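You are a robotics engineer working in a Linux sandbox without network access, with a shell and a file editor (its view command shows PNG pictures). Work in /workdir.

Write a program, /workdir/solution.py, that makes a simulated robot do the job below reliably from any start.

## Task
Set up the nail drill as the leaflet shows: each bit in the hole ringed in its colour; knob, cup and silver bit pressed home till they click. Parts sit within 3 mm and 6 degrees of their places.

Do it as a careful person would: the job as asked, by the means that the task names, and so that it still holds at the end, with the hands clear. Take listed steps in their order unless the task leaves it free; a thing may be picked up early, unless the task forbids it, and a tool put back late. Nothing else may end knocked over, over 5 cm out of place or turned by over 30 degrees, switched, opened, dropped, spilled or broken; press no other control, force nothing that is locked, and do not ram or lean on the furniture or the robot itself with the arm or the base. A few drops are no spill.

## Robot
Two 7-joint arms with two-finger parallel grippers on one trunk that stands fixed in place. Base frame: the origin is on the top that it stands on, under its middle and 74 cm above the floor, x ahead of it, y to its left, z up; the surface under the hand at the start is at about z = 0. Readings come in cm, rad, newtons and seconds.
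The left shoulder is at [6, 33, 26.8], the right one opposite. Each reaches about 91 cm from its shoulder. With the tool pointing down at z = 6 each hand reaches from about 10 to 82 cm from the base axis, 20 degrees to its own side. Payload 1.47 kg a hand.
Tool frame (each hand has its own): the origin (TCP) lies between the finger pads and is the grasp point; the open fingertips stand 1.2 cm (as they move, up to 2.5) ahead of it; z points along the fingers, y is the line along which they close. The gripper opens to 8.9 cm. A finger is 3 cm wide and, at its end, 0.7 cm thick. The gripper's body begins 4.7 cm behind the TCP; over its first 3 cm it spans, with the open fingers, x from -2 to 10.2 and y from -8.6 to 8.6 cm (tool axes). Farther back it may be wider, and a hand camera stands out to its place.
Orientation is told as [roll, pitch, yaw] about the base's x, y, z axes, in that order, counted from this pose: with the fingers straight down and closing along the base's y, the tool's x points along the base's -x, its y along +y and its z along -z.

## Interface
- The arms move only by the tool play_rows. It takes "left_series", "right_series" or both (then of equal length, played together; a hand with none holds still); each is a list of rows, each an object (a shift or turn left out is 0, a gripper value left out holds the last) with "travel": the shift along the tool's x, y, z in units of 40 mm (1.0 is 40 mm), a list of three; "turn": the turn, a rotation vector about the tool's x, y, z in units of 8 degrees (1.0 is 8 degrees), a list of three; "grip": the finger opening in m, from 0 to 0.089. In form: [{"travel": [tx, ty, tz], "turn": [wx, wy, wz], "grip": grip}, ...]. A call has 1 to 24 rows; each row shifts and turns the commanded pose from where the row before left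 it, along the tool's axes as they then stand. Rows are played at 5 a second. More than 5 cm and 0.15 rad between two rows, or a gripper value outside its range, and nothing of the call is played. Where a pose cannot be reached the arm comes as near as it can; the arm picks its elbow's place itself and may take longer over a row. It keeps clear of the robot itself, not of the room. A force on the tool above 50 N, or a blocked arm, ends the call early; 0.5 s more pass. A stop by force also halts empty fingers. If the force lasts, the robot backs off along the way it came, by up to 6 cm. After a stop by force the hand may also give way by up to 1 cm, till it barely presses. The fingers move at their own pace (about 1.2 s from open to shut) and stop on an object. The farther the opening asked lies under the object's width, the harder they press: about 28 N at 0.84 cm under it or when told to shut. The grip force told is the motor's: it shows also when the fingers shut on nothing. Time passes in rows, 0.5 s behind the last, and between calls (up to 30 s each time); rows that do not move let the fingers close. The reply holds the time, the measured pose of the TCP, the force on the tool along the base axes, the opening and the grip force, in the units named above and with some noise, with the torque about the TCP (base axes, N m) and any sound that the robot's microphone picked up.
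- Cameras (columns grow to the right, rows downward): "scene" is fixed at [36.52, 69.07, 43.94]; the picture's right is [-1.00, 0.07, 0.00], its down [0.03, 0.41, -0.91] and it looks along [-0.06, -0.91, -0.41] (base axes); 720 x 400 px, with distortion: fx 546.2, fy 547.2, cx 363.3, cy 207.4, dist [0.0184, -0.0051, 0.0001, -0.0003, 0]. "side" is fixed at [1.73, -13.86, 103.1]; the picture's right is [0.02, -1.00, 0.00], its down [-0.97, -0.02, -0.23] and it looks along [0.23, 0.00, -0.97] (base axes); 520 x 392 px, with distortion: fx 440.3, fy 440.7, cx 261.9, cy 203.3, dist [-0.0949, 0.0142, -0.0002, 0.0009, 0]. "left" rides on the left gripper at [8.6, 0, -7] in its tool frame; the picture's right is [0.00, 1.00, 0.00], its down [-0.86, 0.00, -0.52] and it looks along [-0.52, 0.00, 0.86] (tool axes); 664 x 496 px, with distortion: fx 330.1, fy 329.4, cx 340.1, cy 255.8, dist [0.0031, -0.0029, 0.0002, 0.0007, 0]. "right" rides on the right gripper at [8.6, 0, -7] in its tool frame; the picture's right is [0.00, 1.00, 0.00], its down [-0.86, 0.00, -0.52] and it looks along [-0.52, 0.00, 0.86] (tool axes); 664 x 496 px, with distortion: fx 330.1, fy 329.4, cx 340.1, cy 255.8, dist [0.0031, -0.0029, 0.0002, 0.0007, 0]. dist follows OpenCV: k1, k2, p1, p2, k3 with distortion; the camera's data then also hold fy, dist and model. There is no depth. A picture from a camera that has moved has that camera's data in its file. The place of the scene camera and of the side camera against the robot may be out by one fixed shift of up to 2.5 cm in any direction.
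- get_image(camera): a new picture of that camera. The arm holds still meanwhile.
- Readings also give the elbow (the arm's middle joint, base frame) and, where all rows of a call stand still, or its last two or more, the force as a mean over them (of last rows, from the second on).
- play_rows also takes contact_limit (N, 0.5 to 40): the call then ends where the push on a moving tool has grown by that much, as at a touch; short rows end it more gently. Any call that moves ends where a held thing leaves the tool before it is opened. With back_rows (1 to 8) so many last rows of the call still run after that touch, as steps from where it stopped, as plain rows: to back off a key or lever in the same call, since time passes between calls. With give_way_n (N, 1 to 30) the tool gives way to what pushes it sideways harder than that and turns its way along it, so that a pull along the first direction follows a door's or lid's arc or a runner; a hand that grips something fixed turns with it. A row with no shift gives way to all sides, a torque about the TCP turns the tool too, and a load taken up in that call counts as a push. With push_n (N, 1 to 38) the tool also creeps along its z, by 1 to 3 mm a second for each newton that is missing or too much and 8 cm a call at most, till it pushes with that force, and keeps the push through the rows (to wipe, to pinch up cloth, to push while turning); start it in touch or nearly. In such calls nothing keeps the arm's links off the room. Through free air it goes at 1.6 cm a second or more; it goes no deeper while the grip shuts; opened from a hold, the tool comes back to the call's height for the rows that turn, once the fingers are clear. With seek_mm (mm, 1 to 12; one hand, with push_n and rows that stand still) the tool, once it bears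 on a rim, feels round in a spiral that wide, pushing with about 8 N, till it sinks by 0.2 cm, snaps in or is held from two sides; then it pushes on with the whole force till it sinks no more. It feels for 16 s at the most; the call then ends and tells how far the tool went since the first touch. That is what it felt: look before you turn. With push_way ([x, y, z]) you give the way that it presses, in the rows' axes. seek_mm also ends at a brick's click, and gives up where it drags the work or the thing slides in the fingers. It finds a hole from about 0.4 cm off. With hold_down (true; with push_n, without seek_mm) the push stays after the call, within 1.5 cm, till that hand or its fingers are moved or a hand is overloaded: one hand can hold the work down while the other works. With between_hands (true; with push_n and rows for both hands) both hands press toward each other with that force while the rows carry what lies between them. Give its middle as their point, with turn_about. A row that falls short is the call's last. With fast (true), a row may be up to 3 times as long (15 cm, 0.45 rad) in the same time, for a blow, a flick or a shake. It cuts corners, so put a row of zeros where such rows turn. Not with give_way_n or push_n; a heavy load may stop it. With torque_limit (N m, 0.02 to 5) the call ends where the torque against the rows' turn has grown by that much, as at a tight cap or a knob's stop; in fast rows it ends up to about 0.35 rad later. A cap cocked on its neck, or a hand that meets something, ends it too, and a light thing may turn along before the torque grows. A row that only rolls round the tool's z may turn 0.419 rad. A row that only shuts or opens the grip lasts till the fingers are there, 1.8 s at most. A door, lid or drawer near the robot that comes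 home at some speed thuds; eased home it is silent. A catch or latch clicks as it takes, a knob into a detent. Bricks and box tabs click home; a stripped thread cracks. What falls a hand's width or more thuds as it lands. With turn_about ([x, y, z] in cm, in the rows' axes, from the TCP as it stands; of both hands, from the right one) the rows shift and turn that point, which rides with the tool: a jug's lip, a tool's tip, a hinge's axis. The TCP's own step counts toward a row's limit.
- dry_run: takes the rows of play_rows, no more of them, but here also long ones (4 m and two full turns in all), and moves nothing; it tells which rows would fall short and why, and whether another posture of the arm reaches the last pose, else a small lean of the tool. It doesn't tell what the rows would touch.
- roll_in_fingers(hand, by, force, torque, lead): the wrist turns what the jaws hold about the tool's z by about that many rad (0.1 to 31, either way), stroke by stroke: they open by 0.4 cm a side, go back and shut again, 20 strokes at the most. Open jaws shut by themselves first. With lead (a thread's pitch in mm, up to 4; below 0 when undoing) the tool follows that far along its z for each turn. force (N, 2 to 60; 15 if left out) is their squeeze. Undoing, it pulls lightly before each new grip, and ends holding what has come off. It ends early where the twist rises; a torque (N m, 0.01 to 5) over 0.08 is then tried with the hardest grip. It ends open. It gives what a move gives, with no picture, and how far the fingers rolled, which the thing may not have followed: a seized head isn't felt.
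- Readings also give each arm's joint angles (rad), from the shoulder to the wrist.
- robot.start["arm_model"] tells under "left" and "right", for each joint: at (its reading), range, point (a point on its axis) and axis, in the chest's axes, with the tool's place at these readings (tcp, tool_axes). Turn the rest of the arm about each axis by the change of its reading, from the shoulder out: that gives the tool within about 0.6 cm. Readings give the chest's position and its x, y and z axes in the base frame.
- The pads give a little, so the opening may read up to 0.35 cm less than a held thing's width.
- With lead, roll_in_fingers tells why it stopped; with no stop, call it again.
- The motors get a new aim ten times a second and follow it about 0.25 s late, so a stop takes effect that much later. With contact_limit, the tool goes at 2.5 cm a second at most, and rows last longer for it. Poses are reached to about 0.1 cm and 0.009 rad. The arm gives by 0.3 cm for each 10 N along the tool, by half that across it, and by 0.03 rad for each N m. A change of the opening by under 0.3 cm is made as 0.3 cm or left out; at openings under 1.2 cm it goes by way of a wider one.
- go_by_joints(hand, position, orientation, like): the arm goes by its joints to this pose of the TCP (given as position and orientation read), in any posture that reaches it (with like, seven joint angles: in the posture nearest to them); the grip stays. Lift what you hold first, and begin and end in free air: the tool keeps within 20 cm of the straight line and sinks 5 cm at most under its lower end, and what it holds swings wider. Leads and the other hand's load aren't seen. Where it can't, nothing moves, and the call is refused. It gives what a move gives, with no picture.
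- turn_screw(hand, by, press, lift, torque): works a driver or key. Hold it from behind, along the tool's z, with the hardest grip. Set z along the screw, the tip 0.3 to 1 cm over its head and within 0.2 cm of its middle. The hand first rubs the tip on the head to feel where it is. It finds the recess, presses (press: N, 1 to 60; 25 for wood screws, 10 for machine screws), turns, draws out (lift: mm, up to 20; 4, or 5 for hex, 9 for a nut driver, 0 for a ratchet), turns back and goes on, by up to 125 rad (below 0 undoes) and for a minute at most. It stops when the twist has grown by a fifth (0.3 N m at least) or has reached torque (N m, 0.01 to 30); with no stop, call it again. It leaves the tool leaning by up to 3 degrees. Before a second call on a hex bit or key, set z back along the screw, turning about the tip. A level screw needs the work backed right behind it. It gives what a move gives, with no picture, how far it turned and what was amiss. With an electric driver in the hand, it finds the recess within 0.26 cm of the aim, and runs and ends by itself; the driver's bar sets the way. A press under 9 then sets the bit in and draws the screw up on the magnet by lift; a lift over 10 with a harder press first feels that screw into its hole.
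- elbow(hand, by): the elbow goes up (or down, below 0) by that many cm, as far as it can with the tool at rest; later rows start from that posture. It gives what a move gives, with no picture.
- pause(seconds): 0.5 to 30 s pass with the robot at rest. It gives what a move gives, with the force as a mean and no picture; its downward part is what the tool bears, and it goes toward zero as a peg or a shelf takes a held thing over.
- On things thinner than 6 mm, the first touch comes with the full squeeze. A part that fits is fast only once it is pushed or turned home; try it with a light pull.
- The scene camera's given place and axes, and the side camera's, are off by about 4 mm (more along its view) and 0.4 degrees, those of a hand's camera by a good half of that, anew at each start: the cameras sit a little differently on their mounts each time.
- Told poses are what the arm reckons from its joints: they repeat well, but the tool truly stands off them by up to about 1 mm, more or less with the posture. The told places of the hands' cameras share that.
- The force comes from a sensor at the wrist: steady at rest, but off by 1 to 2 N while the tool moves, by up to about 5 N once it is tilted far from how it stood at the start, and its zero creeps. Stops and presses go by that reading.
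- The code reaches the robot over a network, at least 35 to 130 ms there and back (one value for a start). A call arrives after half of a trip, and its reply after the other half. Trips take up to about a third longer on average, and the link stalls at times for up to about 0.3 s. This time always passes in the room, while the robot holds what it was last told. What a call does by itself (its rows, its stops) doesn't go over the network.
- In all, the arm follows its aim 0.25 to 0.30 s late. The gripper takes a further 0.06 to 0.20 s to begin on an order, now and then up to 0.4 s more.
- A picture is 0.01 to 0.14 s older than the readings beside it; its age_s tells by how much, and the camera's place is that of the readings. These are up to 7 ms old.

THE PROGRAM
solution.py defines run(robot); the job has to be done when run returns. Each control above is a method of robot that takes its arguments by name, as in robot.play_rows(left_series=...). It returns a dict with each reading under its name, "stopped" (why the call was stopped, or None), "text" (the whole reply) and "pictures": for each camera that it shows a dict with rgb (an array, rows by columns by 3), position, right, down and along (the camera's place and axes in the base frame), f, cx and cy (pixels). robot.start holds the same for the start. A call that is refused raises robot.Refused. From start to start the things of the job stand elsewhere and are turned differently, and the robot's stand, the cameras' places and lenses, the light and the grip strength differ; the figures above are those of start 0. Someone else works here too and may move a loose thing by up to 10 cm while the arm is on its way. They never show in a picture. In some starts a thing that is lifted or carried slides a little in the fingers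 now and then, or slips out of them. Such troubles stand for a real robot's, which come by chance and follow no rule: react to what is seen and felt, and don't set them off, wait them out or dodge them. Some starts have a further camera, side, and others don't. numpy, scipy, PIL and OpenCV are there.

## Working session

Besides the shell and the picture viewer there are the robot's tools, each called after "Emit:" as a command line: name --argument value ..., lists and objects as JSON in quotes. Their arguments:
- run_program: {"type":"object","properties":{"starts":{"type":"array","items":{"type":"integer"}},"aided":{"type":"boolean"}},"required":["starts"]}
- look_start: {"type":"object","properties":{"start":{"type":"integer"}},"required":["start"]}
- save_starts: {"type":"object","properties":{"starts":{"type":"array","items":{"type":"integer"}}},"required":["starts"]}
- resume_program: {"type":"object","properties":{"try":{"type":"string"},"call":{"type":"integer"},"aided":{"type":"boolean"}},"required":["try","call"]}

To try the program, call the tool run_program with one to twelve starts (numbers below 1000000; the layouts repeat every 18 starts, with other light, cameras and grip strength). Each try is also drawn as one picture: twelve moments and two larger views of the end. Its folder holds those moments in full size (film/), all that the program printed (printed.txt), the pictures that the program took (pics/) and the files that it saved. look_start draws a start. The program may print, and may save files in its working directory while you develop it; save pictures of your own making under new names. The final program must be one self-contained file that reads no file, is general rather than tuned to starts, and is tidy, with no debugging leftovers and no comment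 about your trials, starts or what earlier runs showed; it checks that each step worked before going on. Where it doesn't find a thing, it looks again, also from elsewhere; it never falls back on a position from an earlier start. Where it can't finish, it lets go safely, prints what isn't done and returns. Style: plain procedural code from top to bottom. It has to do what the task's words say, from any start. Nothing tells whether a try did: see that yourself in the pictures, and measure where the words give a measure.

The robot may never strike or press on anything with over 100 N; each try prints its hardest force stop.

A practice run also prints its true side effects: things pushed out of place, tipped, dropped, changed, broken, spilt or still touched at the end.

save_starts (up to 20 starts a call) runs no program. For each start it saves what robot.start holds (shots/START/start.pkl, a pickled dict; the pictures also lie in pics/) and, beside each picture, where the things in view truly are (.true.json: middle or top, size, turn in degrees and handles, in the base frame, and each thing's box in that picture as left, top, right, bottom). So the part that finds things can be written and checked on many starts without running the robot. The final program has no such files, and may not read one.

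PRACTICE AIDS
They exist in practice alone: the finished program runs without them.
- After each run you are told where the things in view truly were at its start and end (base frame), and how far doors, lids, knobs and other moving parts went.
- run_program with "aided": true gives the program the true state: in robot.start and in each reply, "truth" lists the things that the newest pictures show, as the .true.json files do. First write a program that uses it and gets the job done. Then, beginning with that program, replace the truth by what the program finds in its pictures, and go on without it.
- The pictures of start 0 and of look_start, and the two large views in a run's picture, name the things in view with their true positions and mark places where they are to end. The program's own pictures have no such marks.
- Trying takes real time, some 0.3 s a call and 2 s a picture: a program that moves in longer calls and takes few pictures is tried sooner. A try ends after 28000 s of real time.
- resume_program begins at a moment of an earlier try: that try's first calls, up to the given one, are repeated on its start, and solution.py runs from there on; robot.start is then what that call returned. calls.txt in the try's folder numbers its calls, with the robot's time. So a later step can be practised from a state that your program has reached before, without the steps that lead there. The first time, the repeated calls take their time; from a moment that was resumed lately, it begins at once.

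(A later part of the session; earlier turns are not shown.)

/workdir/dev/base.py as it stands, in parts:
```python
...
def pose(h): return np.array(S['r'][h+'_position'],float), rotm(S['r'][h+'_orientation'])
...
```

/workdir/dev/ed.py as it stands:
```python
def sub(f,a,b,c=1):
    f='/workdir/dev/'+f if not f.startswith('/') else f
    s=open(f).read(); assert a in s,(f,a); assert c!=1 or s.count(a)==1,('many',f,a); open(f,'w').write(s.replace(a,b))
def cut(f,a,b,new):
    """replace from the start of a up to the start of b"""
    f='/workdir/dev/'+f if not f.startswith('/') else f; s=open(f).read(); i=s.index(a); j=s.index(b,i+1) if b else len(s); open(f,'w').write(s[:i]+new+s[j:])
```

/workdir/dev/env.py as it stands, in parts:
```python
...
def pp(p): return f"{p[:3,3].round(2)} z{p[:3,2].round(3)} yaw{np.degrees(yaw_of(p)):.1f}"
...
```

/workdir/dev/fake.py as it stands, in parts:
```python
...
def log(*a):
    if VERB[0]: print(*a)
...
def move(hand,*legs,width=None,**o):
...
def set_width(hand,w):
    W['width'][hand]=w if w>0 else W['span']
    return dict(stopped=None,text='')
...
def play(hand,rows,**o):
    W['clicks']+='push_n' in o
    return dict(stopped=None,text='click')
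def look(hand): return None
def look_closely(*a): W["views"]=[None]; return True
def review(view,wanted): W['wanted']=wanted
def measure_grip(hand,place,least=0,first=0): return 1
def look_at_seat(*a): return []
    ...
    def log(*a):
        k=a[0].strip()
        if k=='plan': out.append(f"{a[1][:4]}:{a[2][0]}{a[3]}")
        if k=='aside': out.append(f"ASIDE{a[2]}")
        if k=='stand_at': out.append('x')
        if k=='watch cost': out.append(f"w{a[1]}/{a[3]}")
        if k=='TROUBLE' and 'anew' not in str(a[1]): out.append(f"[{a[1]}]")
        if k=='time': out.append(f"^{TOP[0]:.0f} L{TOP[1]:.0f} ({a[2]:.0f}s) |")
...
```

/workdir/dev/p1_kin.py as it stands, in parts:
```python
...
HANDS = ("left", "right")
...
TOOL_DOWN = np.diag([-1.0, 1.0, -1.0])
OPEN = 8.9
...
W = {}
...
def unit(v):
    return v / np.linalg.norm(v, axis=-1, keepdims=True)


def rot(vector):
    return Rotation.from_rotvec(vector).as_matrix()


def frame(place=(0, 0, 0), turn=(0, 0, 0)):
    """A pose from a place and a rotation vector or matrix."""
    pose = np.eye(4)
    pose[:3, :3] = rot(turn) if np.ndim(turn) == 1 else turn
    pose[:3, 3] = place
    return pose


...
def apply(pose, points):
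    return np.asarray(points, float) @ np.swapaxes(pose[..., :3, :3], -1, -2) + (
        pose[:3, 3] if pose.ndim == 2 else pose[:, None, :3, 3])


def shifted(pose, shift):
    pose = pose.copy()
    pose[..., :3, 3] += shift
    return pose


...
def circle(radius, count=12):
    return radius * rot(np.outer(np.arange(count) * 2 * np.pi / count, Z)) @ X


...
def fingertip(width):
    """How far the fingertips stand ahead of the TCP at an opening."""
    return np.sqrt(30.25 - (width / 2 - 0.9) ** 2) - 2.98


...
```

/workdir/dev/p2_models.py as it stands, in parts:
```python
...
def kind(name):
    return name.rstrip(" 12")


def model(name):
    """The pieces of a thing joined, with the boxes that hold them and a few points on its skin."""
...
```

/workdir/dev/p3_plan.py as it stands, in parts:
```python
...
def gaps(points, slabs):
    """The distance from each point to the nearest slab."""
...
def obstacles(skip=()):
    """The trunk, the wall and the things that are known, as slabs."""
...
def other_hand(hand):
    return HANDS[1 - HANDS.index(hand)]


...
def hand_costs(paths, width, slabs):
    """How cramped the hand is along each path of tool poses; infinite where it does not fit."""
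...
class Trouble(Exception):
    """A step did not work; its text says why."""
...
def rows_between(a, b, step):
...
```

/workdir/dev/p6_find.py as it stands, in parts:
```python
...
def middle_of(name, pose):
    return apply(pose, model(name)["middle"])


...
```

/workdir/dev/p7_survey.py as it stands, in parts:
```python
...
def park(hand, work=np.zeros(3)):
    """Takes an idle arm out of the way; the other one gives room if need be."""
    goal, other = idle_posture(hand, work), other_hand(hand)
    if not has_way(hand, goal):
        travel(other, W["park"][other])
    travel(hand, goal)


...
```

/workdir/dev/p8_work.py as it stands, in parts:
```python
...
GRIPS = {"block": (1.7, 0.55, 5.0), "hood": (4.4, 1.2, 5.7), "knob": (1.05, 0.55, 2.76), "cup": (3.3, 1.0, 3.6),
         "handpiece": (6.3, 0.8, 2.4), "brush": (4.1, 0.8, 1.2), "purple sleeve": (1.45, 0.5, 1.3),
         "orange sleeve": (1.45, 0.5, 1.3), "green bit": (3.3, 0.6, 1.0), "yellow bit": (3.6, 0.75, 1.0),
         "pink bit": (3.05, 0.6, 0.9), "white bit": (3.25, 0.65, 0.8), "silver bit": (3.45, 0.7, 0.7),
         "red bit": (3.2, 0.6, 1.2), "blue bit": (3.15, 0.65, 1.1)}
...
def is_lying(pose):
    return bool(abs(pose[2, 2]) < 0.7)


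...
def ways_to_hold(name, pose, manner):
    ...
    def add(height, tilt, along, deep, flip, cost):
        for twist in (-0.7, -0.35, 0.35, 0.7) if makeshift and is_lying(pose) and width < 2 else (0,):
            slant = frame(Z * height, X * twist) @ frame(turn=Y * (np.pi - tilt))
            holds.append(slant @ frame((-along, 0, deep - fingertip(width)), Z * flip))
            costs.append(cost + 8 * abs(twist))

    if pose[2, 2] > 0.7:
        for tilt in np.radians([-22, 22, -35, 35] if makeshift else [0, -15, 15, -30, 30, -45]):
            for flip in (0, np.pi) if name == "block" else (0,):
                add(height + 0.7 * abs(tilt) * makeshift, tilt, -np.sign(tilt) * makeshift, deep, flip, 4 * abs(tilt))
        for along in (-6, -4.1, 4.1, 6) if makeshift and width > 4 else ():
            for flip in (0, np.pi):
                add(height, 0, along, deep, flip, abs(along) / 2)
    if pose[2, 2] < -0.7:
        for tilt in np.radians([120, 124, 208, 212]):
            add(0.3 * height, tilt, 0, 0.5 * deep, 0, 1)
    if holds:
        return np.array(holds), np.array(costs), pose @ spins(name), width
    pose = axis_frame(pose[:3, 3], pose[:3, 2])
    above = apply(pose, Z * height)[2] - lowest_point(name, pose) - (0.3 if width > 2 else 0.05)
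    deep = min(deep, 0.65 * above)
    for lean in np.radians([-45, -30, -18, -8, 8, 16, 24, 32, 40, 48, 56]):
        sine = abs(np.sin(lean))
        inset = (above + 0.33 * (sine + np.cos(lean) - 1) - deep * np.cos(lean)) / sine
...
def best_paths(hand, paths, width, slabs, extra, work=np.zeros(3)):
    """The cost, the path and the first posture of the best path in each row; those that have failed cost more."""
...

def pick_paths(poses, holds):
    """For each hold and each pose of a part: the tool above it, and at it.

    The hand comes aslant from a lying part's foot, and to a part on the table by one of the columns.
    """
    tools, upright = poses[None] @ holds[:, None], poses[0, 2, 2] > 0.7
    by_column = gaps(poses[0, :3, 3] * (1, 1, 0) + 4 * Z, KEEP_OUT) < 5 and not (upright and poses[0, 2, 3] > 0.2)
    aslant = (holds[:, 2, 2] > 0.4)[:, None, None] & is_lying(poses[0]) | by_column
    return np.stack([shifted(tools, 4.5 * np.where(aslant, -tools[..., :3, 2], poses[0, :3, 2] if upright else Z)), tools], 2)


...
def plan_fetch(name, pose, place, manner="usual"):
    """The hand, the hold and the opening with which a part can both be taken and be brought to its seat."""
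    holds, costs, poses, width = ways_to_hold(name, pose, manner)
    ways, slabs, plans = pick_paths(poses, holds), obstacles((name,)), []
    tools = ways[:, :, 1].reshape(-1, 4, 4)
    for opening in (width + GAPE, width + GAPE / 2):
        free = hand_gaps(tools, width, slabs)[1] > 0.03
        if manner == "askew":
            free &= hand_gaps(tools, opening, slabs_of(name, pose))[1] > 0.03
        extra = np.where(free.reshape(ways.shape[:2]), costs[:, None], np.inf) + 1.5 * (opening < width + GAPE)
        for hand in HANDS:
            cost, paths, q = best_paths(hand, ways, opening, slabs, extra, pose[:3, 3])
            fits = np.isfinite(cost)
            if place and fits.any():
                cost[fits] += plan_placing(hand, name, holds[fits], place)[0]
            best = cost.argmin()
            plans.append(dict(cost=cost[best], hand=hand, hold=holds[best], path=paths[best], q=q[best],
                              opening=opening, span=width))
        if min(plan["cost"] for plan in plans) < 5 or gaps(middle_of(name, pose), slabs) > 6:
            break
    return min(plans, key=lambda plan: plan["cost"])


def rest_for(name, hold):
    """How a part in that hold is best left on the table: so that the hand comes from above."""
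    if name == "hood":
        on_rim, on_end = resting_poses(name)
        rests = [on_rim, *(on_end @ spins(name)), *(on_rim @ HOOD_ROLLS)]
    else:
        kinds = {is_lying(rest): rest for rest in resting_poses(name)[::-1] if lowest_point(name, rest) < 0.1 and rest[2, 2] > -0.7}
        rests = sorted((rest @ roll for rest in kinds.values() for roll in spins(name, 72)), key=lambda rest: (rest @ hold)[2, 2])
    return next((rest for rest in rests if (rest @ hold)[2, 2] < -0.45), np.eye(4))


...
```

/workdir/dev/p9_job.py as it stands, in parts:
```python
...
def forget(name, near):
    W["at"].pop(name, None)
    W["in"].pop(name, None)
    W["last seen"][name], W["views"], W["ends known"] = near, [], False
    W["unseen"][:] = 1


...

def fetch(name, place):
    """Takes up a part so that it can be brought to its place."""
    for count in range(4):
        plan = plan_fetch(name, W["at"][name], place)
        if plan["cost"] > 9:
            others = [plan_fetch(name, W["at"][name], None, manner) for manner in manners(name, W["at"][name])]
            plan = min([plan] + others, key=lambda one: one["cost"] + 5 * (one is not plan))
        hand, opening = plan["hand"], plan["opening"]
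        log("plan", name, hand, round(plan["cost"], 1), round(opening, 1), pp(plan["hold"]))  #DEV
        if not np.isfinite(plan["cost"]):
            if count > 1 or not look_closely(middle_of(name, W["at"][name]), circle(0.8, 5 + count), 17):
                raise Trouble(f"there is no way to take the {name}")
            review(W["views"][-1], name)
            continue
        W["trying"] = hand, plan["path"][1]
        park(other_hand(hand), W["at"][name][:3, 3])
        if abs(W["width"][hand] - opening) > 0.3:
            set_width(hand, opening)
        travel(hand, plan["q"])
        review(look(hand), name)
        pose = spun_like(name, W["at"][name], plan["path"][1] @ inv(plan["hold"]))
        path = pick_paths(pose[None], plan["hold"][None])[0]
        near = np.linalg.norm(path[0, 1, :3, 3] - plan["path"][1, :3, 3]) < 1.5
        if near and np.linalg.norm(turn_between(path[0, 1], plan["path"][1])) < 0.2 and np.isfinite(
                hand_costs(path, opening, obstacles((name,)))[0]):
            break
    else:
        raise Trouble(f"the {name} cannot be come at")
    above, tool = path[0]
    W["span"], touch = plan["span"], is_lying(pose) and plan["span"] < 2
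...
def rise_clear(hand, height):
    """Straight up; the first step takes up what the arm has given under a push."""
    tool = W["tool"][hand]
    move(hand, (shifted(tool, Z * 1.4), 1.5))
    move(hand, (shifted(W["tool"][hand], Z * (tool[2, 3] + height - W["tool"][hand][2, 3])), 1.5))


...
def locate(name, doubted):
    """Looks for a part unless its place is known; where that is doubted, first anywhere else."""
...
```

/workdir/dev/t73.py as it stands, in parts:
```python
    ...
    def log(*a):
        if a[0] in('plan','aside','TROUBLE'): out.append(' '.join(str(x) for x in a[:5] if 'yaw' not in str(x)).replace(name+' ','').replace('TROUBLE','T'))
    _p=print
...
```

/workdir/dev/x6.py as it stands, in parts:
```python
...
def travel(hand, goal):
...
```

```bash
cd /workdir; cat > /tmp/e.py <<'E'
exec(open('/workdir/dev/ed.py').read())
f='p8_work.py'
sub(f,'''        for tilt in np.radians([120, 124, 208, 212]):
            add(0.3 * height, tilt, 0, 0.5 * deep, 0, 1)''','''        for tilt, along in ((122, 0), (211, -0.4)):
            add(0.3 * height, np.radians(tilt), along, 0.5 * deep, 0, 1)''')
sub(f,'def pick_paths(poses, holds):','def pick_paths(poses, holds, length=4.5):')
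sub(f,'shifted(tools, 4.5 * np.where(aslant','shifted(tools, length * np.where(aslant')
sub(f,'''    ways, slabs, plans = pick_paths(poses, holds), obstacles((name,)), []
''','''    length = 4.5 if manner == "usual" else 7.5
    ways, slabs, plans = pick_paths(poses, holds, length), obstacles((name,)), []
''')
sub(f,'opening=opening, span=width))','opening=opening, span=width, length=length))')
sub(f,'''def rest_for(''','''def plan_roll(name):
    """The hand, the way down onto a lying part's top and the stroke by which it is rolled to where there is more room."""
    pose, slabs, (height, _, width) = W["at"][name], obstacles((name,)), GRIPS[kind(name)]
    skin, paths, strokes, gains = apply(pose, model(name)["skin"]), [], [], []
    beside = [one for one in slabs if gaps(middle_of(name, pose) + 0.5 * Z, [one]) < 12]
    for way in np.outer((1, -1), unit(np.cross(pose[:3, 2], Z))):
        for lead in (1.0, 0.5, 0, -0.4):
            for turn in (0, np.pi):
                top = apply(pose, Z * height) + Z * (width / 2 + 0.3 + fingertip(0))
                tool = frame(top - lead * way, rot(Z * (np.arctan2(way[1], way[0]) + turn)) @ TOOL_DOWN)
                stroke = 2 * (1.15 + lead) * way
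                room = [gaps(skin + shift + 0.5 * Z, beside or slabs).clip(0, 4).mean() for shift in (0 * way, stroke / 2)]
                free = np.isfinite(hand_costs(shifted(np.array([[shifted(tool, 7 * Z), tool]]), stroke), 0, slabs)[0])
                paths.append([[shifted(tool, 7 * Z), tool]])
                strokes.append(stroke)
                gains.append([room[1] - room[0] if free and room[1] > room[0] else -np.inf])
    plans = []
    for hand in HANDS:
        cost, ways, q = best_paths(hand, np.array(paths), 0, slabs, -10 * np.array(gains), pose[:3, 3])
        plans.append(dict(cost=cost.min(), hand=hand, path=ways[cost.argmin()], q=q[cost.argmin()], stroke=strokes[cost.argmin()]))
    return min(plans, key=lambda plan: plan["cost"])


def rest_for(''')
f='p9_job.py'
sub(f,'path = pick_paths(pose[None], plan["hold"][None])[0]','path = pick_paths(pose[None], plan["hold"][None], plan["length"])[0]')
sub(f,'''            if count > 1 or not look_closely(middle_of(name, W["at"][name]), circle(0.8, 5 + count), 17):
''','''            if count and is_lying(W["at"][name]):
                roll_clear(name)
            if not look_closely(middle_of(name, W["at"][name]), circle(0.8, 5 + count), 17):
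''')
sub(f,'''def fetch(name, place):''','''def roll_clear(name):
    """Rolls a lying part that the fingers cannot get round away from what hems it in, under their shut tips."""
    plan = plan_roll(name)
    log("roll", name, plan["hand"], round(plan["cost"], 1), plan["stroke"], pp(plan["path"][1]))  #DEV
    if not np.isfinite(plan["cost"]):
        raise Trouble(f"there is no way to take the {name}")
    hand, (above, tool), stroke = plan["hand"], plan["path"], plan["stroke"]
    W["trying"] = hand, tool
    park(other_hand(hand), tool[:3, 3])
    set_width(hand, 0)
    travel(hand, plan["q"])
    move(hand, (shifted(tool, Z * 1.5), 1.5))
    move(hand, (tool, 0.4), (shifted(tool, Z * -0.7), 0.12), contact_limit=3)
    log("roll landing", W["tool"][hand][:3, 3] - tool[:3, 3])  #DEV
    if W["tool"][hand][2, 3] < tool[2, 3] + 0.2:
        play(hand, [{}] * 2 + rows_between(W["tool"][hand], shifted(W["tool"][hand], stroke), 0.25) + [{}] * 2, push_n=4)
        W["at"][name] = shifted(W["at"][name], stroke / 2)
    rise_clear(hand, 7)
    set_width(hand, OPEN)


def fetch(name, place):''')
sub(f,'''    for count in range(4):
        plan = plan_fetch(''','''    for count in range(5):
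        plan = plan_fetch(''')
sub('fake.py','def look(hand): return None','def look(hand): return None\ndef locate(n,d): return W["at"].setdefault(n,W.get("was")) is not None\n_forget=forget\ndef forget(n,p): W["was"]=W["at"].get(n); _forget(n,p)')
sub('t73.py',"in('plan','aside','TROUBLE')","in('plan','aside','TROUBLE','roll')")
E
python3 /tmp/e.py; python3 dev/t73.py '36|39|40' > /tmp/a.txt 2>&1 & python3 dev/t73.py '42|45|51' 2>&1 | cut -c1-280; wait; cut -c1-280 /tmp/a.txt
```

```text
42 red bit 2 ['plan right 4.3 2.8']
42 purple sleeve 1 22 ['plan left 4.0 2.9', 'aside 8.3', 'plan right 5.4 2.9']
42 purple sleeve 2 1 ['plan right 2.7 2.9']
42 hood 1 ['plan left 0.4 7.3']
42 knob 1 ['plan left 2.5 4.4']
42 brush 2 ['plan left 3.0 2.8']
45 red bit 2 ['plan right 8.0 2.8']
45 green bit 7 ['plan right 4.7 6.3', 'aside 3.7', 'plan right 3.3 2.6']
45 pink bit 13 ['plan right 1.8 2.5', 'aside 5.6', 'plan left 3.2 2.5']
45 white bit 5 ['plan left inf 2.4', 'plan left inf 2.4', 'roll right -4.8 [-1.381  0.586  0.   ]', 'plan right 5.0 6.0', 'aside 3.6', 'plan left 3.5 2.4']
45 orange sleeve 1 19 ['plan left 3.5 3.5', 'aside 5.4', 'plan right 3.2 2.9']
45 orange sleeve 2 2 ['plan left 3.3 2.9']
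45 hood 2 ['plan left 0.4 7.3']
45 cup 2 ['plan right 1.6 5.2']
45 handpiece 10 ['plan left inf 4.0', 'plan left inf 4.0', 'roll left 0.2 [ 0.052  1.499 -0.   ]', 'plan left inf 4.0', 'roll left inf [ 0.15   4.297 -0.   ]', 'T there is no way to take the handpiece', 'plan left inf 4.0', 'plan left inf 4.0', 'roll left inf [ 0.15   4.297 -0.  
51 orange sleeve 2 3 ['plan right 4.5 2.9']
51 hood 6 ['plan right 3.2 7.3', 'aside 0.8', 'plan left 0.6 7.3']
51 cup 2 ['plan right 2.8 5.2']
51 handpiece 2 ['plan left inf 4.0', 'plan left inf 4.0', 'roll left -3.7 [ 1.472 -0.286 -0.   ]', 'plan left inf 4.0', 'roll left -5.0 [ 2.258 -0.439 -0.   ]', 'plan right 3.6 3.2']
36 yellow bit 15 ['plan left inf 2.6', 'plan left inf 2.6', 'roll left inf [-3.145 -2.933  0.   ]', 'T there is no way to take the yellow bit', 'plan left inf 2.6', 'plan left inf 2.6', 'roll left inf [-3.145 -2.933  0.   ]', 'T there is no way to take the yellow bit', 'plan left
36 purple sleeve 1 3 ['plan right 5.3 2.9']
36 orange sleeve 2 18 ['plan right 2.7 2.9', 'aside 7.8', 'plan right 5.6 2.9']
36 hood 3 ['plan left 0.3 7.3', 'aside 2.4', 'plan left 1.6 7.3', 'aside 1.5', 'plan left 0.4 7.3']
36 knob 1 ['plan left 3.1 4.4']
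39 red bit 11 ['plan right 3.2 5.3', 'aside 4.4', 'plan left 4.0 2.8']
39 blue bit 1 ['plan left 3.9 2.7']
39 pink bit 3 ['plan left 4.8 2.5']
39 orange sleeve 1 13 ['plan left 1.2 2.9', 'aside 6.7', 'plan left 3.4 2.9']
39 hood 5 ['plan right 0.2 7.3', 'aside 2.4', 'plan right 1.4 7.3', 'aside 2.7', 'plan right 1.8 7.3']
39 knob 2 ['plan right 5.4 4.4']
39 brush 2 ['plan left 3.0 2.8']
39 handpiece 6 ['plan right 2.9 4.0', 'aside 1.5', 'plan right 0.7 4.0']
40 block 1 ['plan left 0.5 6.6']
40 pink bit 13 ['plan left inf 2.5', 'plan left inf 2.5', 'roll left inf [ 1.185  4.133 -0.   ]', 'T there is no way to take the pink bit', 'plan left inf 2.5', 'plan left inf 2.5', 'roll left inf [ 1.185  4.133 -0.   ]', 'T there is no way to take the pink bit', 'plan left inf 2
40 purple sleeve 2 3 ['plan right 5.8 2.9']
40 hood 3 ['plan right 1.0 7.3', 'aside 2.3', 'plan right 0.7 7.3', 'aside 3.5', 'plan right 2.0 7.3']
```

```bash
cd /workdir && ls && wc -l dev/p[0-9]_*.py dev/log.py && cat dev/build.sh
```

```text
bak
dev
mont.py
pics
runs
shots
solution.py
start0
summ.py
v
   192 dev/p1_kin.py
   178 dev/p2_models.py
   337 dev/p3_plan.py
   106 dev/p4_cam.py
   117 dev/p5_fit.py
   414 dev/p6_find.py
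   229 dev/p7_survey.py
   240 dev/p8_work.py
   568 dev/p9_job.py
   115 dev/log.py
  2496 total
#!/bin/bash
cd /workdir; cat dev/p[0-9]_*.py dev/log.py $1 > solution.py; python -m pyflakes solution.py 2>/dev/null; python -c "import ast;ast.parse(open('solution.py').read())"
```

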